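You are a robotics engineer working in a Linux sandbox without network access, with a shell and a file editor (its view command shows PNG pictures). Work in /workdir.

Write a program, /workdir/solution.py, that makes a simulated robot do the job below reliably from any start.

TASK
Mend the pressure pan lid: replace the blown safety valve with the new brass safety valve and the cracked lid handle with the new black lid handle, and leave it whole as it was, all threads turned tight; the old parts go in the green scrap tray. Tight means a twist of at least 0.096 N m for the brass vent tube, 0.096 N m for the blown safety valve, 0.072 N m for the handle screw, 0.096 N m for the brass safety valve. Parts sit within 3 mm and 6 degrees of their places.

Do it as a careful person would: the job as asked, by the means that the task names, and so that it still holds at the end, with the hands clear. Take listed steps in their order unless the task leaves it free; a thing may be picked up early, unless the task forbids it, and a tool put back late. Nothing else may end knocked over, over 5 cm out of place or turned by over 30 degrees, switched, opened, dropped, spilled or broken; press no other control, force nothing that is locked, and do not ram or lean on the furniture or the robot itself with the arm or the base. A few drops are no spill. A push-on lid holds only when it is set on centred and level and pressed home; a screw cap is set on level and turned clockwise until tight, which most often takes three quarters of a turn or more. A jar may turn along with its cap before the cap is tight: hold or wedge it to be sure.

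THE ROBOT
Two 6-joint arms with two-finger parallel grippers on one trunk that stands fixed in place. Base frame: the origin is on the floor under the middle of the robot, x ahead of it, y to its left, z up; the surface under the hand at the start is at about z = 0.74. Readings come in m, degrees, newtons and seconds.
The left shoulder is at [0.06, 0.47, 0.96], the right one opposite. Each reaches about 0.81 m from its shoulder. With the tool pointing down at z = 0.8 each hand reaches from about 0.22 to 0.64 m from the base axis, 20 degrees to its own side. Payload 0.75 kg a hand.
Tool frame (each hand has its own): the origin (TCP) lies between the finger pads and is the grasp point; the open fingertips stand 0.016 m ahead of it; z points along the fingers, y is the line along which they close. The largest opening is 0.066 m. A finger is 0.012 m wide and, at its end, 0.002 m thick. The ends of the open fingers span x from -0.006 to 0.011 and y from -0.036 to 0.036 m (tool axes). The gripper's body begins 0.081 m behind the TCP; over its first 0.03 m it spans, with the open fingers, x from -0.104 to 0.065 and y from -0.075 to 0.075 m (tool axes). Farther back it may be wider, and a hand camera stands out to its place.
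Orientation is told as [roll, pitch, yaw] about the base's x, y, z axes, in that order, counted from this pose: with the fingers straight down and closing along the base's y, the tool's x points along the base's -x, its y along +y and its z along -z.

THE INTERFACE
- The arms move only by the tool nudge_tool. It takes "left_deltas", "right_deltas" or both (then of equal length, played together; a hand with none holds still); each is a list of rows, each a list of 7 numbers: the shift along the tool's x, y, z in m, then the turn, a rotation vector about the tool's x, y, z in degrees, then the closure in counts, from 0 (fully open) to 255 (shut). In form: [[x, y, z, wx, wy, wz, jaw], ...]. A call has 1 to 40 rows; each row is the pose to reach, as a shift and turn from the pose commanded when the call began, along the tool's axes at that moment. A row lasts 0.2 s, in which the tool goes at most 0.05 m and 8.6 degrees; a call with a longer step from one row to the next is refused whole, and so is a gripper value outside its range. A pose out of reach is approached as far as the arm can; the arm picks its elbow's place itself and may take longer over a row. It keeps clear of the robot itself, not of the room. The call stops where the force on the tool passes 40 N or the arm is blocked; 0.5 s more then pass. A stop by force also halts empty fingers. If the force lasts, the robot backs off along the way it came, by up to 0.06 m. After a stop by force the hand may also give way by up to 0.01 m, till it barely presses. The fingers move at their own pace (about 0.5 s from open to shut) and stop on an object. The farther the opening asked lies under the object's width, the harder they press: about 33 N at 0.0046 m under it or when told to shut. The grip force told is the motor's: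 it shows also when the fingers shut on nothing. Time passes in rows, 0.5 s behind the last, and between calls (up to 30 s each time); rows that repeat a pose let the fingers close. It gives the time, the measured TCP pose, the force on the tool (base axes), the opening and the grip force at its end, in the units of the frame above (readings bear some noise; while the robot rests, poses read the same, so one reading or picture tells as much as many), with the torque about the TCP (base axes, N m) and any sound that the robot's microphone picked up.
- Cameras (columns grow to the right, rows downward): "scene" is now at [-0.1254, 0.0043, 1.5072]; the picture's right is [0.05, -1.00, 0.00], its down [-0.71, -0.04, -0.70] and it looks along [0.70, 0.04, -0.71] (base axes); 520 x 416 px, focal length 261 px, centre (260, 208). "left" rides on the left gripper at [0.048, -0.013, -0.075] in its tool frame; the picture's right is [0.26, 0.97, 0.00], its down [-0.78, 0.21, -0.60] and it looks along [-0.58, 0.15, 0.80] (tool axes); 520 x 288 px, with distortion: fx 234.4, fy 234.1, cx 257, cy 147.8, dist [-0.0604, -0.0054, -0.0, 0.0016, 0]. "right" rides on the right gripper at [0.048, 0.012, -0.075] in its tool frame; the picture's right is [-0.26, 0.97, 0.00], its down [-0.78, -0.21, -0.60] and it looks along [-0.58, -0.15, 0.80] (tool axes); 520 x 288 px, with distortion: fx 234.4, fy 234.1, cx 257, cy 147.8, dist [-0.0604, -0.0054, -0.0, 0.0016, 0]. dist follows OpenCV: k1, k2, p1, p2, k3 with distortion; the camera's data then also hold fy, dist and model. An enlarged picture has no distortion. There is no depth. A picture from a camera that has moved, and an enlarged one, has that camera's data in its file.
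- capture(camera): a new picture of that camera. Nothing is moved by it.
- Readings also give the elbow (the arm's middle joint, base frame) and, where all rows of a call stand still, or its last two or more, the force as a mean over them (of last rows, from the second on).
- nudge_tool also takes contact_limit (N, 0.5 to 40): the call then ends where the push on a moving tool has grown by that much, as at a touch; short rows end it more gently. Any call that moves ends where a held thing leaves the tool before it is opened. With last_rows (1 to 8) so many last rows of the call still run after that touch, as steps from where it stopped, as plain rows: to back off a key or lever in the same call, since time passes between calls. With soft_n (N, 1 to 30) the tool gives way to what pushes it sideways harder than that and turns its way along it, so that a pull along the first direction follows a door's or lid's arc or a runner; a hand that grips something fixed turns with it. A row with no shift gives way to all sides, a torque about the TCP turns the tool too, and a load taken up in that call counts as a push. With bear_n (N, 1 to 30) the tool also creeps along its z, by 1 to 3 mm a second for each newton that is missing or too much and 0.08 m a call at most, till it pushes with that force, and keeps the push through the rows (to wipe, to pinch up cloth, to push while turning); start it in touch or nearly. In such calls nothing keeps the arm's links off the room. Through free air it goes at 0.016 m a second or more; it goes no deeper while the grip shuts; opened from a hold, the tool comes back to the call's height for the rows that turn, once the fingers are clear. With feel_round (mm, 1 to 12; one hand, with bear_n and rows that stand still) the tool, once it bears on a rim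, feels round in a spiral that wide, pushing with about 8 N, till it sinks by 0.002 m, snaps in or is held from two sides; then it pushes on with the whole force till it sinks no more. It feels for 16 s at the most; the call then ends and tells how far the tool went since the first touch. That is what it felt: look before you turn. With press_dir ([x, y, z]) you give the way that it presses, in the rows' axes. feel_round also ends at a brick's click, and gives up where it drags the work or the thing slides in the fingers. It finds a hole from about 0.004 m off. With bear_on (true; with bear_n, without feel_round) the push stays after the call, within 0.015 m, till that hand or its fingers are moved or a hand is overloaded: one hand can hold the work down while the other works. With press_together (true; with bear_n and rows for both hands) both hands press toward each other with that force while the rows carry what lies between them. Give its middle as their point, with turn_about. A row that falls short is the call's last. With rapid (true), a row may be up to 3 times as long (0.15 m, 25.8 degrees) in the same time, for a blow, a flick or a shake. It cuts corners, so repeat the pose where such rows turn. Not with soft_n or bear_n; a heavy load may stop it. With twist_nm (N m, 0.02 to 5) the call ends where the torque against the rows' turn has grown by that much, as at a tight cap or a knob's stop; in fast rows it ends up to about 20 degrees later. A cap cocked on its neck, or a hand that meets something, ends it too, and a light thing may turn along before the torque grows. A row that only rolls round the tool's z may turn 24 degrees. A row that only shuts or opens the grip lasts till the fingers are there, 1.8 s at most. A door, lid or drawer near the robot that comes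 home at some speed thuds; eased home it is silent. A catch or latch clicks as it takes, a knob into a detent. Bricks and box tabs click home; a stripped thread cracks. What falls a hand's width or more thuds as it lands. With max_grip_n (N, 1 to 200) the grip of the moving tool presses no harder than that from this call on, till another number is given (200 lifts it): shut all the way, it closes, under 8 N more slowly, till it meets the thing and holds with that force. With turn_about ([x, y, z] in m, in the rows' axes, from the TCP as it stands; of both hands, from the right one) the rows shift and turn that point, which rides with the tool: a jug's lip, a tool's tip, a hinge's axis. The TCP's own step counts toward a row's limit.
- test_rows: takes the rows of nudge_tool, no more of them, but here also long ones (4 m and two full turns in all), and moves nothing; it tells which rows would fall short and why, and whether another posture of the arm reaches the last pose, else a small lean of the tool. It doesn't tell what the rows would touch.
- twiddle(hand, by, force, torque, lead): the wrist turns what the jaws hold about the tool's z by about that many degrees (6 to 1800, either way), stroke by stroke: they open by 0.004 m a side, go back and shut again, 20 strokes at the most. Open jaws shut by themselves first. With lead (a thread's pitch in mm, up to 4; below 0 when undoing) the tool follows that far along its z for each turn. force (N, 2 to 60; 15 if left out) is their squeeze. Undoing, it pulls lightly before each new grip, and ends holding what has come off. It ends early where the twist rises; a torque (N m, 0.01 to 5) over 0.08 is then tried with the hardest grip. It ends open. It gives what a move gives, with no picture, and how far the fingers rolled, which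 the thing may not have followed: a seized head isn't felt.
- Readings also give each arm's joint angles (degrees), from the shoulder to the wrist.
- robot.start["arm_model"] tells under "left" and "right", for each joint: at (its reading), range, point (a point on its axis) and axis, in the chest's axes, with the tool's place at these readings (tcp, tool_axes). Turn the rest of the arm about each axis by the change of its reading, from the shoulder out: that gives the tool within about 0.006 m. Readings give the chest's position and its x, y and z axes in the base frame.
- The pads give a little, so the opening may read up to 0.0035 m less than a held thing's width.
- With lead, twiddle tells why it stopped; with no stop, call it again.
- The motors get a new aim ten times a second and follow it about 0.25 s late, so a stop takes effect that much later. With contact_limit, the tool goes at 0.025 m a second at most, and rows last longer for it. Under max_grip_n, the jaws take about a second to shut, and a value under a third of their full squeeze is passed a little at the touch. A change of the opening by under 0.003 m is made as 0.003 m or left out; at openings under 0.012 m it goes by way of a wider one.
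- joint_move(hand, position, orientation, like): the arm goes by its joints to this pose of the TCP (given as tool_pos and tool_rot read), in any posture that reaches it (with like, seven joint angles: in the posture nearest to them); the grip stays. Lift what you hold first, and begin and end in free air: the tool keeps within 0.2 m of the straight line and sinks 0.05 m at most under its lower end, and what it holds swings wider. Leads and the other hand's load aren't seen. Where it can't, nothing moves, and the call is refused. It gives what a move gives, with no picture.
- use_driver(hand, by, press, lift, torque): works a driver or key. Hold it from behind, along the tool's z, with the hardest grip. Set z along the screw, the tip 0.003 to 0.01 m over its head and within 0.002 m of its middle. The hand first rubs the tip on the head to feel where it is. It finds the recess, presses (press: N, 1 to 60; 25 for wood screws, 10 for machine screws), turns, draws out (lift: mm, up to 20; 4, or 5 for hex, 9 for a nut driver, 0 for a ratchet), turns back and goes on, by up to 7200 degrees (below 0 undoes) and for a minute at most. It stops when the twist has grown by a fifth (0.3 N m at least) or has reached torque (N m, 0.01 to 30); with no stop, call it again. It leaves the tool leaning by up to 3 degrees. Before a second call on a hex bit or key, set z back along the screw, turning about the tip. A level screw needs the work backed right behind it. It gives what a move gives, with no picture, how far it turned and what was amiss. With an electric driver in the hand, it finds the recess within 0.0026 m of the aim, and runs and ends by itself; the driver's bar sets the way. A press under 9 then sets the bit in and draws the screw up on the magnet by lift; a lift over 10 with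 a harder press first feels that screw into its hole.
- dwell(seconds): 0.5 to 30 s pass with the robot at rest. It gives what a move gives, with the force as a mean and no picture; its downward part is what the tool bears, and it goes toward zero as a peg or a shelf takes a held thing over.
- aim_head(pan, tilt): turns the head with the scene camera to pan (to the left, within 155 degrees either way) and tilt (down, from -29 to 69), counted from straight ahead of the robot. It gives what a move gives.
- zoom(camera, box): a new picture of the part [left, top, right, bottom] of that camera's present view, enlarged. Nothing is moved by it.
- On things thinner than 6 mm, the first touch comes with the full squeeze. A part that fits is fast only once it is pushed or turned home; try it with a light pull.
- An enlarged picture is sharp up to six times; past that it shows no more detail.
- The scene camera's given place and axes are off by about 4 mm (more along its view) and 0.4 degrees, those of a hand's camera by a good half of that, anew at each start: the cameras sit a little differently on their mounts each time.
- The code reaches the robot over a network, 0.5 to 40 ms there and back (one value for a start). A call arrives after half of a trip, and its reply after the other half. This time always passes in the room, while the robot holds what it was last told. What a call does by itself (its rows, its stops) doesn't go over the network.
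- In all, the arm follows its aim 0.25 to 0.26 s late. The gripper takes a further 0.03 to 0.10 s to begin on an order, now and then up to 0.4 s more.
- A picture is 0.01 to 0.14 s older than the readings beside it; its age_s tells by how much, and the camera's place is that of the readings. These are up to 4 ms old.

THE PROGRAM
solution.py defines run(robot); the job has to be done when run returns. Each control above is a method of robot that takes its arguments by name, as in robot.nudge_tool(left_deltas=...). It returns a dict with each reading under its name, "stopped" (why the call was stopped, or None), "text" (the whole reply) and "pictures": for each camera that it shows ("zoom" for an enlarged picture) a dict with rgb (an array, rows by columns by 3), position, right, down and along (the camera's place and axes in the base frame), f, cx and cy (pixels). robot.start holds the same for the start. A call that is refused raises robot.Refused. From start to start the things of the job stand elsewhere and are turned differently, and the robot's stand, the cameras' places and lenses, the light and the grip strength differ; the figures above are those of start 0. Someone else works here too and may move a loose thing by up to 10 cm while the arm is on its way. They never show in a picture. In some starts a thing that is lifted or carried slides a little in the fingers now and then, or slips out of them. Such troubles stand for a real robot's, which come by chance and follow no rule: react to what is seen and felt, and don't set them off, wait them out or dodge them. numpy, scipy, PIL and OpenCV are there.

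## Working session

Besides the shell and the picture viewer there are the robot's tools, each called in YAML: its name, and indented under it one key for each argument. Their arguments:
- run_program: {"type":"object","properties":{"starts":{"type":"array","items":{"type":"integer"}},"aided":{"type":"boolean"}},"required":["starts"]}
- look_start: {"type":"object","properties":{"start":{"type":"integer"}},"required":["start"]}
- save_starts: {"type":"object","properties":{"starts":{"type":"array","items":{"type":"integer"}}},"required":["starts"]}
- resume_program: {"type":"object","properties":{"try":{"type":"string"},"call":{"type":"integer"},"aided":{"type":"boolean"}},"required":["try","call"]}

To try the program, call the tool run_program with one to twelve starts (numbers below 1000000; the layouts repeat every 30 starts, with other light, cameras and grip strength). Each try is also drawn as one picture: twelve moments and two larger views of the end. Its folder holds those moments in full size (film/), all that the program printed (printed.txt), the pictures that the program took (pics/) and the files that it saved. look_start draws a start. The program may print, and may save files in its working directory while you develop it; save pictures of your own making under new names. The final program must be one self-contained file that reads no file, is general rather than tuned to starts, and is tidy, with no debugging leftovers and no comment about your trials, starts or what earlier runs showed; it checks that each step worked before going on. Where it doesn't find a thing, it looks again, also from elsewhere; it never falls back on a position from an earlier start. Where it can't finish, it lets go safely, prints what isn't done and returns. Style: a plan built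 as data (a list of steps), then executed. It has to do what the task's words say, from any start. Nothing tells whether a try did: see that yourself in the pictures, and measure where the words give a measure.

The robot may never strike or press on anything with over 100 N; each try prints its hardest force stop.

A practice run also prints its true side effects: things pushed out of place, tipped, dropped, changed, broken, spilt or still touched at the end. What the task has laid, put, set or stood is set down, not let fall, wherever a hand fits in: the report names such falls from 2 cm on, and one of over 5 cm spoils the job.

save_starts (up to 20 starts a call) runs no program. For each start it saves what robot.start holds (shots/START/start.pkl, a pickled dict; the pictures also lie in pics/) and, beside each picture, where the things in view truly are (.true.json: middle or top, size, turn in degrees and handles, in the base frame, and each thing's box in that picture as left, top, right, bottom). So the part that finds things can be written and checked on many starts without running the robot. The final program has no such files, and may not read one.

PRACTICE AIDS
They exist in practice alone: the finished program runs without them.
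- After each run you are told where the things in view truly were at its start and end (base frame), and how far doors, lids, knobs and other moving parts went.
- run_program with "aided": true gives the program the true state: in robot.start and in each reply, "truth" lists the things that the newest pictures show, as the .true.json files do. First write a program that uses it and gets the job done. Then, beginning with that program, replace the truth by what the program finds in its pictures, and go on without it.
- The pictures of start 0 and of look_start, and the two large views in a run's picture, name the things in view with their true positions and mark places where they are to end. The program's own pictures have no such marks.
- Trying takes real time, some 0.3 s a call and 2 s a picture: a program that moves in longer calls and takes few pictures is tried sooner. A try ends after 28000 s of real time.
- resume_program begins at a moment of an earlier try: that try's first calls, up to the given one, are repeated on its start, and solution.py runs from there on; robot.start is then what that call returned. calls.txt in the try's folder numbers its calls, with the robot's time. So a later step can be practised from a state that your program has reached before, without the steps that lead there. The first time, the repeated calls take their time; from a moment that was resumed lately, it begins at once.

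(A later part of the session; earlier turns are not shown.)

run_program:
  starts: [108,109,20,21,22,23,24,25,26,27,28,29]

```text
start 108: the program ran to its end; ended at 5554 s after 2042 calls; force stops 0; side effects: none; picture: runs/042_start108/film.png
truly, at the start (base frame, m): pressure pan lid middle [0.398, 0.109, 0.76], turned -106.0 degrees; black lid handle middle [0.449, 0.469, 0.773], turned 5.0 degrees; steel hand guard middle [0.374, 0.024, 0.801], turned -106.0 degrees; small whistle weight middle [0.401, 0.12, 0.802], turned -106.0 degrees; brass safety valve middle [0.403, 0.527, 0.749], turned -3.0 degrees; handle screw middle [0.378, 0.037, 0.785], turned -106.0 degrees; handle screw middle [0.371, 0.014, 0.785], turned -106.0 degrees; cracked lid handle middle [0.361, -0.018, 0.769], turned -106.0 degrees; scrap tray top [0.424, -0.234, 0.744], turned -93.0 degrees; cross screwdriver middle [0.46, 0.343, 0.759], turned 5.0 degrees; green scrap tray middle [0.424, -0.234, 0.755], turned -93.0 degrees; repair tray middle [0.454, 0.405, 0.76], turned -85.0 degrees
truly, at the end (base frame, m): pressure pan lid middle [0.377, 0.119, 0.76], turned -113.0 degrees; black lid handle middle [0.491, 0.425, 0.77], turned 53.0 degrees; steel hand guard middle [0.559, 0.418, 0.755], turned 94.0 degrees; small whistle weight middle [0.381, 0.13, 0.802], turned -113.0 degrees; blown safety valve middle [0.333, -0.265, 0.753], turned -19.0 degrees; cracked lid handle middle [0.414, -0.209, 0.752], turned 177.0 degrees; scrap tray top [0.424, -0.234, 0.744], turned -93.0 degrees; repair tray middle [0.456, 0.404, 0.76], turned -85.0 degrees; cross screwdriver middle [0.468, 0.324, 0.759], turned 10.0 degrees
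Setback in 'stand the inner screw in the rack': the left hand does not get to its place
Setback in 'stand the inner screw in the rack': no hand finds a way to take the inner screw there
Setback in 'lay the guard in the repair tray': the left hand does not get to its place
Setback in 'lay the guard in the repair tray': the left hand does not get to its place
Setback in 'lay the guard in the repair tray': the left hand does not get to its place
Setback in 'lay the guard in the repair tray': the left hand does not get to its place
Setback in 'lay the guard in the repair tray': the left hand does not get to its place
Setback in 'put the new handle on': the new handle is not where it was
Setback in 'put the new handle on': no hand finds a way to take the new handle there
Setback in 'put the new handle on': no hand finds a way to take the new handle there
Setback in 'put the new handle on': the new handle is nowhere to be seen
Setback in 'put the new handle on': the new handle is not where it was
Setback in 'put the new handle on': the new handle is not where it was
Not done: put the new handle on; put the guard on; stand the inner screw in its hole; stand the outer screw in its hole; start the outer screw on its thread; screw the inner screw in; tighten the inner screw; screw the outer screw in; tighten the outer screw; slide the lid back

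start 109: the program ran to its end; ended at 2656 s after 1734 calls; force stops 0; side effects: none; picture: runs/042_start109/film.png
truly, at the start (base frame, m): pressure pan lid middle [0.446, 0.127, 0.76], turned -84.0 degrees; black lid handle middle [0.446, 0.458, 0.773], turned 1.0 degrees; steel hand guard middle [0.456, 0.039, 0.801], turned -84.0 degrees; small whistle weight middle [0.445, 0.138, 0.802], turned -84.0 degrees; cracked lid handle middle [0.461, -0.005, 0.769], turned -84.0 degrees; scrap tray top [0.447, -0.228, 0.744], turned -92.0 degrees; cross screwdriver middle [0.448, 0.331, 0.759], turned 1.0 degrees; green scrap tray middle [0.447, -0.228, 0.755], turned -92.0 degrees; repair tray middle [0.447, 0.393, 0.76], turned -89.0 degrees
truly, at the end (base frame, m): pressure pan lid middle [0.442, 0.123, 0.76], turned -84.0 degrees; black lid handle middle [0.456, -0.008, 0.769], turned -84.0 degrees; steel hand guard middle [0.452, 0.034, 0.801], turned -83.0 degrees; small whistle weight middle [0.441, 0.134, 0.802], turned -84.0 degrees; handle screw middle [0.45, 0.049, 0.785], turned -115.0 degrees; handle screw middle [0.452, 0.025, 0.785], turned -153.0 degrees; blown safety valve middle [0.414, -0.25, 0.753], turned -2.0 degrees; cracked lid handle middle [0.446, -0.206, 0.752], turned 179.0 degrees; scrap tray top [0.447, -0.228, 0.744], turned -92.0 degrees; repair tray middle [0.447, 0.394, 0.76], turned -89.0 degrees; cross screwdriver middle [0.448, 0.333, 0.759], turned 1.0 degrees
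The lid is mended.

start 20: the program ran to its end; ended at 2440 s after 1456 calls; force stops 0; side effects: none; picture: runs/042_start20/film.png
truly, at the start (base frame, m): pressure pan lid middle [0.468, 0.205, 0.76], turned -72.0 degrees; black lid handle middle [0.495, 0.565, 0.773], turned 0.0 degrees; steel hand guard middle [0.495, 0.12, 0.801], turned -72.0 degrees; small whistle weight middle [0.465, 0.216, 0.802], turned -72.0 degrees; brass safety valve middle [0.482, 0.633, 0.749], turned 15.0 degrees; handle screw middle [0.491, 0.134, 0.785], turned -72.0 degrees; handle screw middle [0.498, 0.111, 0.785], turned -72.0 degrees; blown safety valve middle [0.478, 0.172, 0.779], turned -72.0 degrees; cracked lid handle middle [0.508, 0.078, 0.769], turned -72.0 degrees; scrap tray top [0.488, -0.148, 0.744], turned -91.0 degrees; green scrap tray middle [0.488, -0.148, 0.755], turned -91.0 degrees; cross screwdriver middle [0.495, 0.438, 0.759], turned 0.0 degrees; repair tray middle [0.495, 0.5, 0.76], turned -90.0 degrees
truly, at the end (base frame, m): pressure pan lid middle [0.468, 0.205, 0.76], turned -73.0 degrees; black lid handle middle [0.506, 0.079, 0.769], turned -73.0 degrees; steel hand guard middle [0.494, 0.119, 0.801], turned -72.0 degrees; small whistle weight middle [0.464, 0.216, 0.802], turned -73.0 degrees; handle screw middle [0.49, 0.133, 0.785], turned -59.0 degrees; handle screw middle [0.497, 0.11, 0.785], turned -68.0 degrees; blown safety valve middle [0.394, -0.108, 0.753], turned -61.0 degrees; cracked lid handle middle [0.485, -0.174, 0.752], turned 179.0 degrees; scrap tray top [0.488, -0.148, 0.744], turned -91.0 degrees; repair tray middle [0.495, 0.5, 0.76], turned -90.0 degrees; cross screwdriver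 middle [0.495, 0.438, 0.759], turned 0.0 degrees
The lid is mended.

start 21: the program ran to its end; ended at 2682 s after 1631 calls; force stops 0; side effects: none; picture: runs/042_start21/film.png
truly, at the start (base frame, m): pressure pan lid middle [0.447, 0.169, 0.76], turned -78.0 degrees; black lid handle middle [0.491, 0.524, 0.773], turned -1.0 degrees; steel hand guard middle [0.466, 0.083, 0.801], turned -78.0 degrees; small whistle weight middle [0.445, 0.181, 0.802], turned -78.0 degrees; brass safety valve middle [0.502, 0.316, 0.749], turned -122.0 degrees; blown safety valve middle [0.455, 0.136, 0.779], turned -78.0 degrees; cracked lid handle middle [0.476, 0.04, 0.769], turned -78.0 degrees; scrap tray top [0.491, -0.195, 0.744], turned -98.0 degrees; green scrap tray middle [0.491, -0.195, 0.755], turned -98.0 degrees; cross screwdriver middle [0.489, 0.397, 0.759], turned -1.0 degrees
truly, at the end (base frame, m): pressure pan lid middle [0.444, 0.168, 0.76], turned -79.0 degrees; black lid handle middle [0.47, 0.039, 0.769], turned -78.0 degrees; steel hand guard middle [0.461, 0.081, 0.801], turned -76.0 degrees; small whistle weight middle [0.442, 0.179, 0.802], turned -79.0 degrees; handle screw middle [0.458, 0.095, 0.785], turned -114.0 degrees; handle screw middle [0.463, 0.071, 0.785], turned -164.0 degrees; blown safety valve middle [0.398, -0.137, 0.753], turned -67.0 degrees; cracked lid handle middle [0.495, -0.216, 0.752], turned -10.0 degrees; scrap tray top [0.491, -0.195, 0.744], turned -98.0 degrees; repair tray middle [0.49, 0.46, 0.76], turned -91.0 degrees; cross screwdriver middle [0.488, 0.398, 0.759], turned -1.0 degrees
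The lid is mended.

start 22: the program ran to its end; ended at 2857 s after 1663 calls; force stops 0; side effects: none; picture: runs/042_start22/film.png
truly, at the start (base frame, m): pressure pan lid middle [0.417, 0.199, 0.76], turned -62.0 degrees; black lid handle middle [0.494, 0.581, 0.773], turned 1.0 degrees; steel hand guard middle [0.459, 0.121, 0.801], turned -62.0 degrees; small whistle weight middle [0.411, 0.209, 0.802], turned -62.0 degrees; handle screw middle [0.452, 0.133, 0.785], turned -62.0 degrees; blown safety valve middle [0.433, 0.168, 0.779], turned -62.0 degrees; cracked lid handle middle [0.479, 0.082, 0.769], turned -62.0 degrees; scrap tray top [0.483, -0.151, 0.744], turned -103.0 degrees; green scrap tray middle [0.483, -0.151, 0.755], turned -103.0 degrees; cross screwdriver middle [0.495, 0.454, 0.759], turned 0.0 degrees; repair tray middle [0.494, 0.516, 0.76], turned -90.0 degrees
truly, at the end (base frame, m): pressure pan lid middle [0.416, 0.2, 0.76], turned -66.0 degrees; black lid handle middle [0.468, 0.079, 0.769], turned -66.0 degrees; steel hand guard middle [0.451, 0.119, 0.801], turned -66.0 degrees; small whistle weight middle [0.411, 0.211, 0.802], turned -66.0 degrees; handle screw middle [0.445, 0.132, 0.785], turned -65.0 degrees; handle screw middle [0.455, 0.11, 0.785], turned -157.0 degrees; blown safety valve middle [0.395, -0.09, 0.753], turned -28.0 degrees; cracked lid handle middle [0.469, -0.171, 0.752], turned 168.0 degrees; scrap tray top [0.483, -0.151, 0.744], turned -103.0 degrees; repair tray middle [0.485, 0.514, 0.76], turned -89.0 degrees; cross screwdriver middle [0.486, 0.452, 0.759], turned 0.0 degrees
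Setback in 'find the things': the new valve is nowhere to be seen
Setback in 'stand the inner screw in its hole': the inner screw does not go into its place
The lid is mended.

start 23: the program ran to its end; ended at 1472 s after 806 calls; force stops 0; side effects: none; picture: runs/042_start23/film.png
truly, at the start (base frame, m): pressure pan lid middle [0.526, 0.167, 0.76], turned -117.0 degrees; black lid handle middle [0.545, 0.515, 0.773], turned 0.0 degrees; steel hand guard middle [0.485, 0.088, 0.801], turned -117.0 degrees; small whistle weight middle [0.531, 0.178, 0.802], turned -117.0 degrees; brass safety valve middle [0.574, 0.578, 0.749], turned 67.0 degrees; handle screw middle [0.492, 0.101, 0.785], turned -117.0 degrees; handle screw middle [0.481, 0.079, 0.785], turned -117.0 degrees; blown safety valve middle [0.51, 0.137, 0.779], turned -117.0 degrees; cracked lid handle middle [0.466, 0.049, 0.769], turned -117.0 degrees; scrap tray top [0.577, -0.201, 0.744], turned -100.0 degrees; cross screwdriver middle [0.545, 0.388, 0.759], turned 0.0 degrees; repair tray middle [0.545, 0.45, 0.76], turned -90.0 degrees; green scrap tray middle [0.577, -0.201, 0.755], turned -100.0 degrees
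truly, at the end (base frame, m): pressure pan lid middle [0.456, 0.187, 0.76], turned -108.0 degrees; black lid handle middle [0.516, 0.623, 0.748], turned -1.0 degrees; steel hand guard middle [0.429, 0.102, 0.801], turned -107.0 degrees; small whistle weight middle [0.46, 0.198, 0.802], turned -108.0 degrees; brass safety valve middle [0.574, 0.578, 0.749], turned 67.0 degrees; handle screw middle [0.473, 0.619, 0.764], turned 84.0 degrees; cracked lid handle middle [0.415, 0.062, 0.769], turned -108.0 degrees; scrap tray top [0.577, -0.201, 0.744], turned -100.0 degrees; repair tray middle [0.545, 0.45, 0.76], turned -90.0 degrees; cross screwdriver middle [0.545, 0.388, 0.759], turned 0.0 degrees
Setback in 'stand the inner screw in the rack': the repair tray is not where it was
Setback in 'stand the inner screw in the rack': the inner screw is not where it was
Setback in 'stand the inner screw in the rack': no hand finds a way to take the inner screw there
Setback in 'stand the inner screw in the rack': no hand finds a way to take the inner screw there
Setback in 'stand the inner screw in the rack': no hand finds a way to take the inner screw there
Setback in 'stand the inner screw in the rack': the inner screw is not where it was
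Not done: stand the inner screw in the rack; undo the rest of the outer screw; stand the outer screw in the rack; lay the guard in the repair tray; lay the cracked handle in the scrap tray; undo the blown valve; put the blown valve in the scrap tray; stand the new valve in its hole; screw the new valve in; tighten the new valve; put the new handle on; put the guard on; stand the inner screw in its hole; stand the outer screw in its hole; start the outer screw on its thread; screw the inner screw in; tighten the inner screw; screw the outer screw in; tighten the outer screw; slide the lid back

start 24: the program ran to its end; ended at 2580 s after 1577 calls; force stops 0; side effects: none; picture: runs/042_start24/film.png
truly, at the start (base frame, m): pressure pan lid middle [0.454, 0.095, 0.76], turned -108.0 degrees; black lid handle middle [0.598, 0.477, 0.773], turned -2.0 degrees; steel hand guard middle [0.427, 0.011, 0.801], turned -108.0 degrees; small whistle weight middle [0.458, 0.106, 0.802], turned -108.0 degrees; brass safety valve middle [0.406, 0.484, 0.749], turned 88.0 degrees; cracked lid handle middle [0.414, -0.031, 0.769], turned -108.0 degrees; scrap tray top [0.536, -0.243, 0.744], turned -90.0 degrees; green scrap tray middle [0.536, -0.243, 0.755], turned -90.0 degrees
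truly, at the end (base frame, m): pressure pan lid middle [0.457, 0.099, 0.76], turned -107.0 degrees; black lid handle middle [0.416, -0.026, 0.769], turned -109.0 degrees; steel hand guard middle [0.431, 0.015, 0.801], turned -108.0 degrees; brass vent tube middle [0.46, 0.11, 0.787], turned -107.0 degrees; small whistle weight middle [0.46, 0.11, 0.802], turned -107.0 degrees; handle screw middle [0.434, 0.028, 0.785], turned -178.0 degrees; handle screw middle [0.427, 0.005, 0.785], turned -179.0 degrees; blown safety valve middle [0.448, -0.204, 0.753], turned -60.0 degrees; cracked lid handle middle [0.532, -0.267, 0.752], turned 180.0 degrees; scrap tray top [0.536, -0.243, 0.744], turned -90.0 degrees
The lid is mended.

start 25: the program ran to its end; ended at 2721 s after 1715 calls; force stops 0; side effects: none; picture: runs/042_start25/film.png
truly, at the start (base frame, m): pressure pan lid middle [0.437, 0.231, 0.76], turned -70.0 degrees; black lid handle middle [0.484, 0.586, 0.773], turned -1.0 degrees; steel hand guard middle [0.468, 0.148, 0.801], turned -70.0 degrees; brass vent tube middle [0.433, 0.242, 0.787], turned -70.0 degrees; small whistle weight middle [0.433, 0.242, 0.802], turned -70.0 degrees; brass safety valve middle [0.361, 0.5, 0.753], turned 10.0 degrees; blown safety valve middle [0.449, 0.199, 0.779], turned -70.0 degrees; cracked lid handle middle [0.483, 0.107, 0.769], turned -70.0 degrees; scrap tray top [0.531, -0.131, 0.744], turned -85.0 degrees; green scrap tray middle [0.531, -0.131, 0.755], turned -85.0 degrees; cross screwdriver middle [0.481, 0.459, 0.759], turned -1.0 degrees; repair tray middle [0.483, 0.521, 0.76], turned -91.0 degrees
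truly, at the end (base frame, m): pressure pan lid middle [0.443, 0.215, 0.76], turned -66.0 degrees; black lid handle middle [0.498, 0.096, 0.769], turned -65.0 degrees; steel hand guard middle [0.479, 0.135, 0.801], turned -62.0 degrees; small whistle weight middle [0.438, 0.226, 0.802], turned -66.0 degrees; handle screw middle [0.473, 0.147, 0.785], turned -99.0 degrees; handle screw middle [0.483, 0.126, 0.785], turned -13.0 degrees; blown safety valve middle [0.44, -0.101, 0.753], turned -71.0 degrees; cracked lid handle middle [0.532, -0.153, 0.752], turned -175.0 degrees; scrap tray top [0.531, -0.131, 0.744], turned -85.0 degrees; cross screwdriver middle [0.485, 0.458, 0.759], turned -2.0 degrees; repair tray middle [0.487, 0.52, 0.76], turned -91.0 degrees
The lid is mended.

start 26: the program ran to its end; ended at 2933 s after 1886 calls; force stops 1, the hardest at 40 N; side effects: none; picture: runs/042_start26/film.png
truly, at the start (base frame, m): pressure pan lid middle [0.429, 0.108, 0.76], turned -79.0 degrees; black lid handle middle [0.478, 0.475, 0.773], turned 3.0 degrees; steel hand guard middle [0.446, 0.021, 0.801], turned -79.0 degrees; small whistle weight middle [0.427, 0.12, 0.802], turned -79.0 degrees; brass safety valve middle [0.491, 0.559, 0.749], turned -82.0 degrees; handle screw middle [0.443, 0.035, 0.785], turned -79.0 degrees; handle screw middle [0.448, 0.012, 0.785], turned -79.0 degrees; cracked lid handle middle [0.454, -0.022, 0.769], turned -79.0 degrees; scrap tray top [0.471, -0.248, 0.744], turned -91.0 degrees; cross screwdriver middle [0.486, 0.349, 0.759], turned 3.0 degrees; repair tray middle [0.482, 0.41, 0.76], turned -87.0 degrees; green scrap tray middle [0.471, -0.248, 0.755], turned -91.0 degrees
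truly, at the end (base frame, m): pressure pan lid middle [0.428, 0.109, 0.76], turned -80.0 degrees; black lid handle middle [0.451, -0.021, 0.769], turned -80.0 degrees; steel hand guard middle [0.443, 0.022, 0.801], turned -78.0 degrees; small whistle weight middle [0.426, 0.121, 0.802], turned -80.0 degrees; handle screw middle [0.441, 0.036, 0.785], turned -136.0 degrees; handle screw middle [0.445, 0.012, 0.785], turned -161.0 degrees; blown safety valve middle [0.453, -0.266, 0.753], turned -1.0 degrees; cracked lid handle middle [0.465, -0.227, 0.752], turned 179.0 degrees; scrap tray top [0.471, -0.248, 0.744], turned -91.0 degrees; repair tray middle [0.479, 0.41, 0.76], turned -86.0 degrees; cross screwdriver middle [0.483, 0.349, 0.759], turned 3.0 degrees
Setback in 'stand the inner screw in its hole': the inner screw does not go into its place
The lid is mended.

start 27: the program ran to its end; ended at 2867 s after 1838 calls; force stops 0; side effects: none; picture: runs/042_start27/film.png
truly, at the start (base frame, m): pressure pan lid middle [0.472, 0.094, 0.76], turned -55.0 degrees; black lid handle middle [0.506, 0.482, 0.773], turned -1.0 degrees; steel hand guard middle [0.523, 0.021, 0.801], turned -55.0 degrees; small whistle weight middle [0.466, 0.103, 0.802], turned -55.0 degrees; brass safety valve middle [0.314, 0.35, 0.749], turned 58.0 degrees; cracked lid handle middle [0.548, -0.016, 0.769], turned -55.0 degrees; scrap tray top [0.504, -0.225, 0.744], turned -95.0 degrees; green scrap tray middle [0.504, -0.225, 0.755], turned -95.0 degrees
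truly, at the end (base frame, m): pressure pan lid middle [0.472, 0.093, 0.76], turned -58.0 degrees; black lid handle middle [0.544, -0.018, 0.769], turned -56.0 degrees; steel hand guard middle [0.52, 0.018, 0.801], turned -60.0 degrees; brass vent tube middle [0.466, 0.103, 0.787], turned -58.0 degrees; small whistle weight middle [0.466, 0.103, 0.802], turned -58.0 degrees; handle screw middle [0.512, 0.03, 0.785], turned -78.0 degrees; handle screw middle [0.525, 0.01, 0.785], turned 9.0 degrees; blown safety valve middle [0.48, -0.182, 0.753], turned -65.0 degrees; cracked lid handle middle [0.494, -0.224, 0.752], turned 174.0 degrees; scrap tray top [0.504, -0.225, 0.744], turned -95.0 degrees; repair tray middle [0.503, 0.418, 0.76], turned -91.0 degrees; cross screwdriver middle [0.501, 0.356, 0.759], turned -2.0 degrees
The lid is mended.

start 28: the program ran to its end; ended at 2605 s after 1550 calls; force stops 0; side effects: none; picture: runs/042_start28/film.png
truly, at the start (base frame, m): pressure pan lid middle [0.43, 0.063, 0.76], turned -85.0 degrees; black lid handle middle [0.492, 0.446, 0.773], turned 2.0 degrees; steel hand guard middle [0.438, -0.025, 0.801], turned -85.0 degrees; small whistle weight middle [0.429, 0.074, 0.802], turned -85.0 degrees; brass safety valve middle [0.292, 0.145, 0.749], turned -111.0 degrees; cracked lid handle middle [0.442, -0.069, 0.769], turned -85.0 degrees; scrap tray top [0.422, -0.301, 0.744], turned -81.0 degrees; green scrap tray middle [0.422, -0.301, 0.755], turned -81.0 degrees; cross screwdriver middle [0.497, 0.319, 0.759], turned 2.0 degrees; repair tray middle [0.495, 0.381, 0.76], turned -88.0 degrees
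truly, at the end (base frame, m): pressure pan lid middle [0.435, 0.063, 0.76], turned -87.0 degrees; black lid handle middle [0.443, -0.068, 0.769], turned -85.0 degrees; steel hand guard middle [0.441, -0.026, 0.801], turned -87.0 degrees; brass vent tube middle [0.434, 0.075, 0.787], turned -87.0 degrees; small whistle weight middle [0.434, 0.075, 0.802], turned -87.0 degrees; handle screw middle [0.439, -0.011, 0.785], turned -143.0 degrees; handle screw middle [0.44, -0.035, 0.785], turned 173.0 degrees; blown safety valve middle [0.413, -0.328, 0.753], turned -22.0 degrees; cracked lid handle middle [0.423, -0.278, 0.752], turned -172.0 degrees; scrap tray top [0.422, -0.301, 0.744], turned -81.0 degrees; repair tray middle [0.491, 0.384, 0.76], turned -88.0 degrees; green scrap tray middle [0.422, -0.301, 0.755], turned -81.0 degrees; cross screwdriver middle [0.494, 0.322, 0.759], turned 2.0 degrees
Setback in 'screw the new valve in': the new valve is not where it was
Setback in 'screw the new valve in': the lid is not where it was
The lid is mended.

start 29: the program ran to its end; ended at 2880 s after 1878 calls; force stops 0; side effects: none; picture: runs/042_start29/film.png
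truly, at the start (base frame, m): pressure pan lid middle [0.439, 0.102, 0.76], turned -72.0 degrees; black lid handle middle [0.443, 0.483, 0.773], turned 6.0 degrees; steel hand guard middle [0.466, 0.018, 0.801], turned -72.0 degrees; small whistle weight middle [0.436, 0.113, 0.802], turned -72.0 degrees; blown safety valve middle [0.45, 0.069, 0.779], turned -72.0 degrees; cracked lid handle middle [0.48, -0.024, 0.769], turned -72.0 degrees; scrap tray top [0.474, -0.245, 0.744], turned -85.0 degrees; cross screwdriver middle [0.456, 0.357, 0.759], turned 6.0 degrees; green scrap tray middle [0.474, -0.245, 0.755], turned -85.0 degrees; repair tray middle [0.45, 0.418, 0.76], turned -84.0 degrees; pan lid leaflet middle [0.78, 0.058, 0.873], turned -80.0 degrees
truly, at the end (base frame, m): pressure pan lid middle [0.442, 0.103, 0.76], turned -74.0 degrees; black lid handle middle [0.477, -0.024, 0.769], turned -74.0 degrees; steel hand guard middle [0.465, 0.018, 0.801], turned -71.0 degrees; brass vent tube middle [0.439, 0.114, 0.787], turned -74.0 degrees; small whistle weight middle [0.439, 0.114, 0.802], turned -74.0 degrees; handle screw middle [0.462, 0.031, 0.785], turned 161.0 degrees; handle screw middle [0.468, 0.008, 0.785], turned 23.0 degrees; blown safety valve middle [0.444, -0.27, 0.753], turned 5.0 degrees; cracked lid handle middle [0.473, -0.222, 0.752], turned -175.0 degrees; scrap tray top [0.474, -0.245, 0.744], turned -85.0 degrees; repair tray middle [0.449, 0.417, 0.76], turned -84.0 degrees; cross screwdriver middle [0.456, 0.356, 0.759], turned 6.0 degrees
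The lid is mended.
```

```bash
cd /workdir && cp solution.py old/solution_042.py && ls runs/042_start23 runs/042_start23/film && ls runs/042_start23/pics | wc -l && tail -30 runs/042_start23/calls.txt | cut -c1-220
```

```text
runs/042_start23:
calls.txt
film
film.png
pics
printed.txt
solution.py

runs/042_start23/film:
00_0s.png
01_41s.png
02_109s.png
03_173s.png
04_245s.png
05_419s.png
06_619s.png
07_850s.png
08_956s.png
09_1097s.png
10_1247s.png
11_1472s.png
622
777 1428.7 s nudge_tool
778 1431.0 s nudge_tool
779 1431.7 s nudge_tool
780 1431.7 s capture
781 1432.1 s zoom
782 1435.4 s nudge_tool
783 1438.4 s nudge_tool
784 1439.3 s nudge_tool
785 1439.3 s zoom
786 1442.3 s nudge_tool
787 1444.9 s nudge_tool
788 1445.6 s nudge_tool
789 1445.6 s capture
790 1445.9 s zoom
791 1449.0 s nudge_tool
792 1449.9 s nudge_tool
793 1449.9 s capture
794 1450.2 s zoom
795 1455.5 s nudge_tool
796 1455.5 s zoom
797 1457.8 s nudge_tool
798 1457.8 s zoom
799 1461.4 s nudge_tool
800 1461.5 s zoom
801 1461.5 s zoom
802 1462.8 s nudge_tool
803 1463.8 s nudge_tool
804 1466.1 s nudge_tool
805 1467.6 s nudge_tool
806 1471.8 s nudge_tool
```

View /workdir/runs/042_start23/film.png

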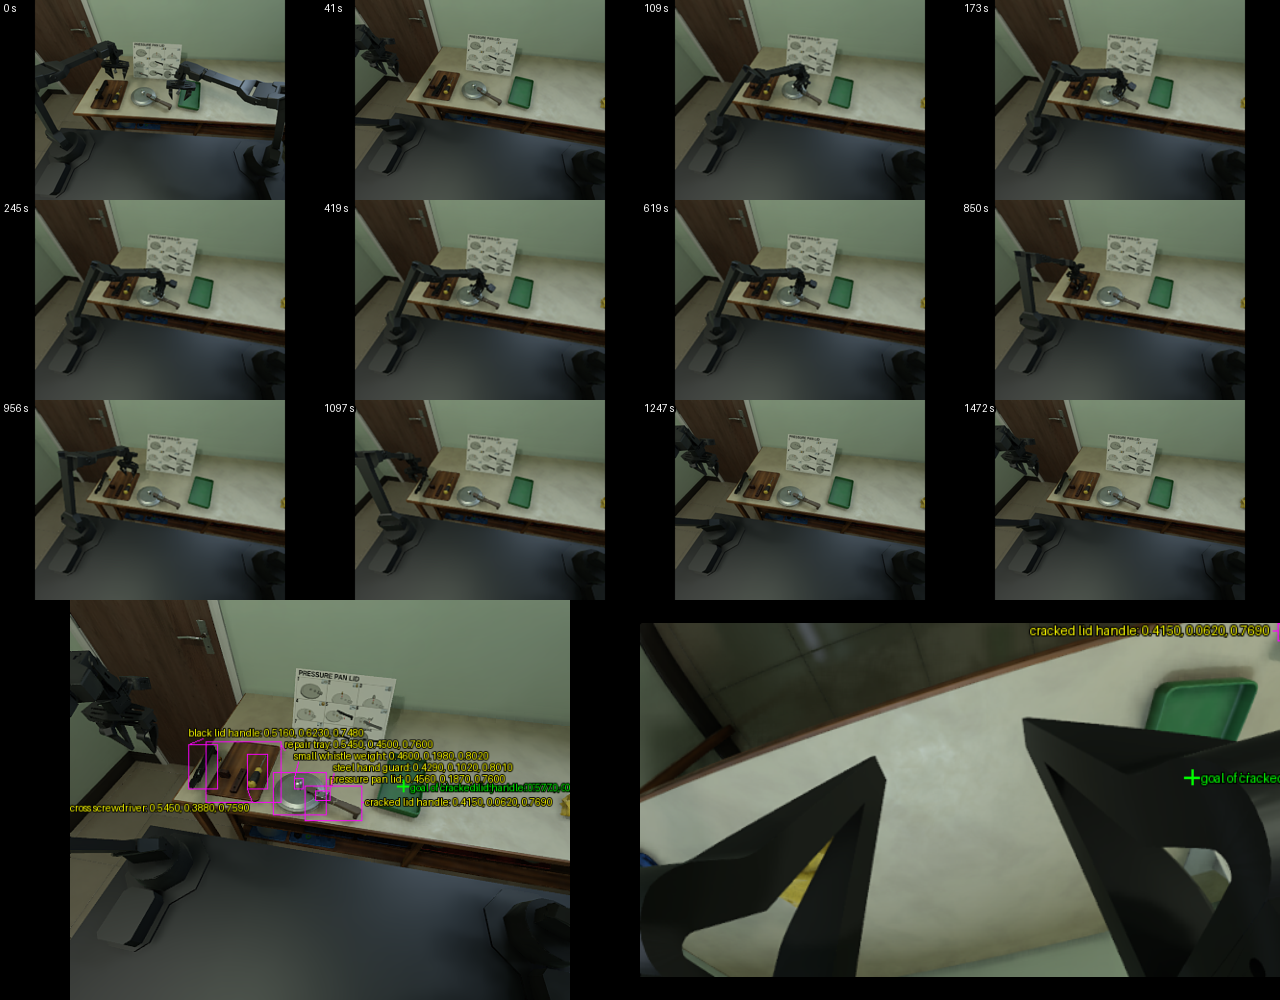

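View /workdir/runs/042_start108/film.png

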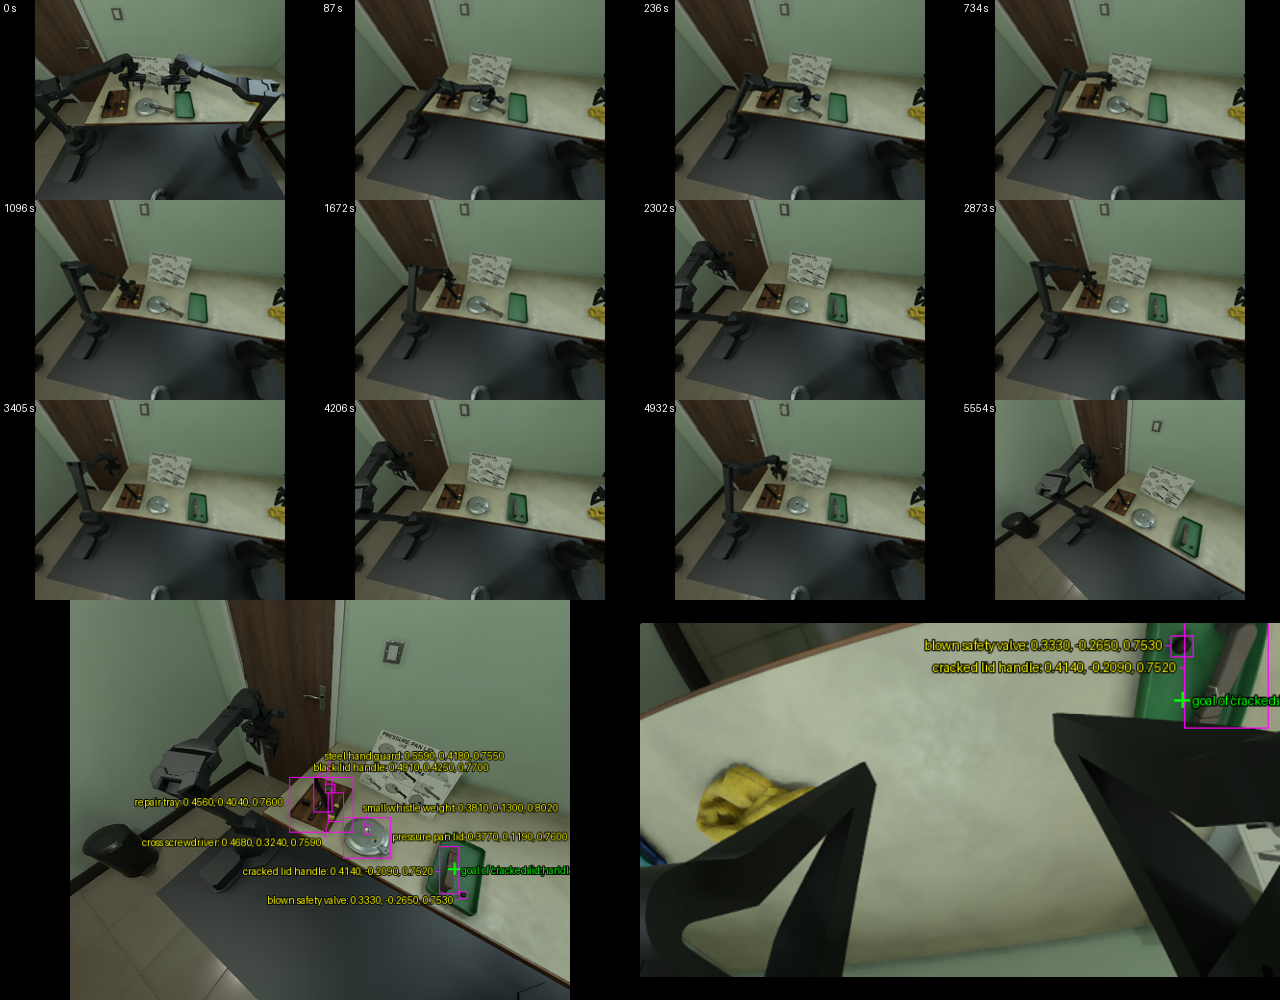

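```bash
cd /workdir && ls runs/042_start23/pics | sed -n '1,8p' && cat runs/042_start23/calls.txt | awk '{print $1,$2,$4}' | sed -n '380,640p' | tr '\n' ';' | cut -c1-7000; cat src/90_plan.py
```

```text
000_left.json
000_left.png
000_right.json
000_right.png
000_scene.json
000_scene.png
002_zoom.json
002_zoom.png
380 701.9 nudge_tool;381 701.9 capture;382 701.9 zoom;383 704.2 nudge_tool;384 706.1 nudge_tool;385 706.1 zoom;386 708.3 nudge_tool;387 708.3 capture;388 708.4 zoom;389 710.4 nudge_tool;390 711.4 nudge_tool;391 712.7 nudge_tool;392 714.1 nudge_tool;393 715.2 nudge_tool;394 716.3 nudge_tool;395 717.4 nudge_tool;396 718.4 nudge_tool;397 720.7 nudge_tool;398 722.2 nudge_tool;399 726.0 nudge_tool;400 727.0 aim_head;401 727.0 capture;402 729.5 zoom;403 730.0 zoom;404 730.4 zoom;405 730.8 zoom;406 734.6 nudge_tool;407 737.8 nudge_tool;408 738.5 nudge_tool;409 738.5 zoom;410 738.5 zoom;411 741.0 nudge_tool;412 745.4 nudge_tool;413 746.9 nudge_tool;414 747.0 zoom;415 747.0 zoom;416 749.5 nudge_tool;417 753.0 nudge_tool;418 754.0 aim_head;419 754.1 capture;420 754.1 zoom;421 754.1 zoom;422 754.1 zoom;423 754.2 zoom;424 754.2 zoom;425 754.2 zoom;426 754.2 zoom;427 754.2 zoom;428 754.3 zoom;429 763.1 nudge_tool;430 763.8 nudge_tool;431 763.8 capture;432 764.1 zoom;433 766.5 nudge_tool;434 769.4 nudge_tool;435 770.1 nudge_tool;436 770.1 capture;437 770.3 zoom;438 773.3 nudge_tool;439 776.6 nudge_tool;440 780.0 nudge_tool;441 780.0 capture;442 780.7 zoom;443 783.1 nudge_tool;444 786.5 nudge_tool;445 787.8 nudge_tool;446 787.8 capture;447 788.2 zoom;448 793.0 nudge_tool;449 793.0 capture;450 793.1 zoom;451 797.3 nudge_tool;452 797.3 capture;453 797.4 zoom;454 800.7 nudge_tool;455 804.2 nudge_tool;456 805.2 aim_head;457 805.2 capture;458 805.3 zoom;459 805.3 zoom;460 805.3 zoom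;461 805.3 zoom;462 817.1 nudge_tool;463 817.1 zoom;464 817.8 capture;465 830.0 nudge_tool;466 830.0 zoom;467 830.4 capture;468 839.7 nudge_tool;469 839.8 capture;470 839.8 zoom;471 841.9 nudge_tool;472 841.9 capture;473 841.9 zoom;474 843.9 nudge_tool;475 845.0 nudge_tool;476 845.0 capture;477 845.0 zoom;478 847.0 nudge_tool;479 849.6 nudge_tool;480 850.7 nudge_tool;481 851.8 nudge_tool;482 853.0 nudge_tool;483 854.1 nudge_tool;484 855.2 nudge_tool;485 856.5 nudge_tool;486 857.7 nudge_tool;487 858.8 nudge_tool;488 861.5 nudge_tool;489 861.5 zoom;490 863.4 nudge_tool;491 865.3 nudge_tool;492 866.2 nudge_tool;493 866.3 zoom;494 867.4 nudge_tool;495 868.5 nudge_tool;496 869.7 nudge_tool;497 870.8 nudge_tool;498 872.0 nudge_tool;499 873.3 nudge_tool;500 874.4 nudge_tool;501 876.0 nudge_tool;502 878.3 nudge_tool;503 878.3 capture;504 878.3 zoom;505 880.0 nudge_tool;506 882.4 nudge_tool;507 882.4 zoom;508 882.4 zoom;509 884.7 nudge_tool;510 885.6 nudge_tool;511 887.9 nudge_tool;512 889.1 nudge_tool;513 893.5 nudge_tool;514 894.2 nudge_tool;515 894.2 zoom;516 894.2 zoom;517 899.7 nudge_tool;518 900.6 nudge_tool;519 900.6 zoom;520 900.7 zoom;521 903.2 nudge_tool;522 906.7 nudge_tool;523 907.8 aim_head;524 907.8 capture;525 907.8 zoom;526 907.8 zoom;527 907.8 zoom;528 907.9 zoom;529 907.9 zoom;530 907.9 zoom;531 907.9 zoom;532 908.0 zoom;533 908.0 zoom;534 917.5 nudge_tool;535 917.5 zoom;536 923.3 nudge_tool;537 923.3 zoom;538 928.6 nudge_tool;539 928.6 zoom;540 928.6 zoom;541 948.4 nudge_tool;542 949.3 nudge_tool;543 951.6 nudge_tool;544 952.9 nudge_tool;545 956.2 nudge_tool;546 959.4 nudge_tool;547 960.1 nudge_tool;548 960.1 zoom;549 960.1 zoom;550 963.2 nudge_tool;551 966.4 nudge_tool;552 969.6 nudge_tool;553 970.6 aim_head;554 970.6 capture;555 970.6 zoom;556 970.6 zoom;557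 970.7 zoom;558 970.7 zoom;559 970.7 zoom;560 970.8 zoom;561 977.5 nudge_tool;562 977.6 zoom;563 986.3 nudge_tool;564 986.3 zoom;565 991.6 nudge_tool;566 991.6 zoom;567 993.2 nudge_tool;568 993.3 zoom;569 993.3 zoom;570 1012.8 nudge_tool;571 1013.8 nudge_tool;572 1016.1 nudge_tool;573 1017.3 nudge_tool;574 1020.7 nudge_tool;575 1023.8 nudge_tool;576 1024.8 nudge_tool;577 1024.8 zoom;578 1024.8 zoom;579 1027.5 nudge_tool;580 1030.9 nudge_tool;581 1034.2 nudge_tool;582 1035.2 aim_head;583 1035.2 capture;584 1035.3 zoom;585 1035.3 zoom;586 1035.3 zoom;587 1035.3 zoom;588 1035.4 zoom;589 1035.4 zoom;590 1043.7 nudge_tool;591 1043.7 zoom;592 1052.4 nudge_tool;593 1052.4 zoom;594 1058.4 nudge_tool;595 1061.8 nudge_tool;596 1062.5 nudge_tool;597 1062.5 capture;598 1062.8 zoom;599 1068.7 nudge_tool;600 1068.7 capture;601 1069.0 zoom;602 1072.3 nudge_tool;603 1075.7 nudge_tool;604 1076.8 nudge_tool;605 1076.8 zoom;606 1078.7 nudge_tool;607 1080.5 nudge_tool;608 1081.2 nudge_tool;609 1081.2 zoom;610 1083.3 nudge_tool;611 1083.3 zoom;612 1089.4 nudge_tool;613 1089.4 zoom;614 1097.3 nudge_tool;615 1098.1 nudge_tool;616 1098.1 zoom;617 1101.8 nudge_tool;618 1107.1 nudge_tool;619 1107.9 nudge_tool;620 1107.9 zoom;621 1112.9 nudge_tool;622 1112.9 zoom;623 1117.1 nudge_tool;624 1117.1 zoom;625 1119.1 nudge_tool;626 1119.1 zoom;627 1125.2 nudge_tool;628 1125.2 zoom;629 1132.7 nudge_tool;630 1133.6 nudge_tool;631 1133.6 zoom;632 1137.3 nudge_tool;633 1138.9 nudge_tool;634 1139.6 nudge_tool;635 1139.6 zoom;636 1144.0 nudge_tool;637 1144.0 zoom;638 1162.2 nudge_tool;639 1162.2 zoom;640 1167.5 nudge_tool;


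# ---------------------------------------------------------------- the plan

Step = namedtuple("Step", "text skill part details", defaults=(None, ()))
PLAN = [
    Step("find the things", Job.survey),
    Step("pull the lid within reach", Job.pull_in),
    Step("undo most of the outer screw", Job.undo, "outer screw", (100,)),
    Step("undo the inner screw", Job.undo, "inner screw"),
    Step("stand the inner screw in the rack", Job.shelve, "inner screw"),
    Step("undo the rest of the outer screw", Job.undo, "outer screw"),
    Step("stand the outer screw in the rack", Job.shelve, "outer screw"),
    Step("lay the guard in the repair tray", Job.store, "guard", ("left", "repair tray")),
    Step("lay the cracked handle in the scrap tray", Job.store, "cracked handle", ("right", "scrap tray")),
    Step("undo the blown valve", Job.undo, "blown valve"),
    Step("put the blown valve in the scrap tray", Job.store, "blown valve", ("right", "scrap tray")),
    Step("stand the new valve in its hole", Job.insert, "new valve"),
    Step("screw the new valve in", Job.run_down, "new valve"),
    Step("tighten the new valve", Job.tighten, "new valve"),
    Step("put the new handle on", Job.mount, "new handle"),
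    Step("put the guard on", Job.mount, "guard"),
    Step("stand the inner screw in its hole", Job.insert, "inner screw"),
    Step("stand the outer screw in its hole", Job.insert, "outer screw"),
    Step("start the outer screw on its thread", Job.run_down, "outer screw", (750,)),
    Step("screw the inner screw in", Job.run_down, "inner screw"),
    Step("tighten the inner screw", Job.clamp, "inner screw"),
    Step("screw the outer screw in", Job.run_down, "outer screw"),
    Step("tighten the outer screw", Job.tighten, "outer screw"),
    Step("slide the lid back", Job.put_back),
]
TRIES, PATIENCE = 6, 6000


def execute(job, plan):
    """Work through the steps, each with several tries while the seconds of patience last. Gives those left."""
    left, setbacks, shaken = list(plan), Counter(), False
    while left:
        step = left[0]
        try:
            if shaken:
                job.recover()
            step.skill(job, *([job.things[step.part]] if step.part else []), *step.details)
            left, shaken = left[1:], False
        except Exception as trouble:
            print(f"Setback in '{step.text}': {trouble}")
            setbacks[step.text] += 1
            shaken = True
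            if setbacks[step.text] == TRIES or job.link.now["t"] > PATIENCE:
                break
    return left


def leave(job):
    """Let go of everything and take the hands away."""
    with suppress(Exception):
        job.empty_hands()
    for arm in job.arms:
        with suppress(Exception):
            job.park(arm)


def run(robot):
    job = Job(robot)
    left = execute(job, PLAN)
    leave(job)
    print("Not done: " + "; ".join(step.text for step in left) if left else "The lid is mended.")
```

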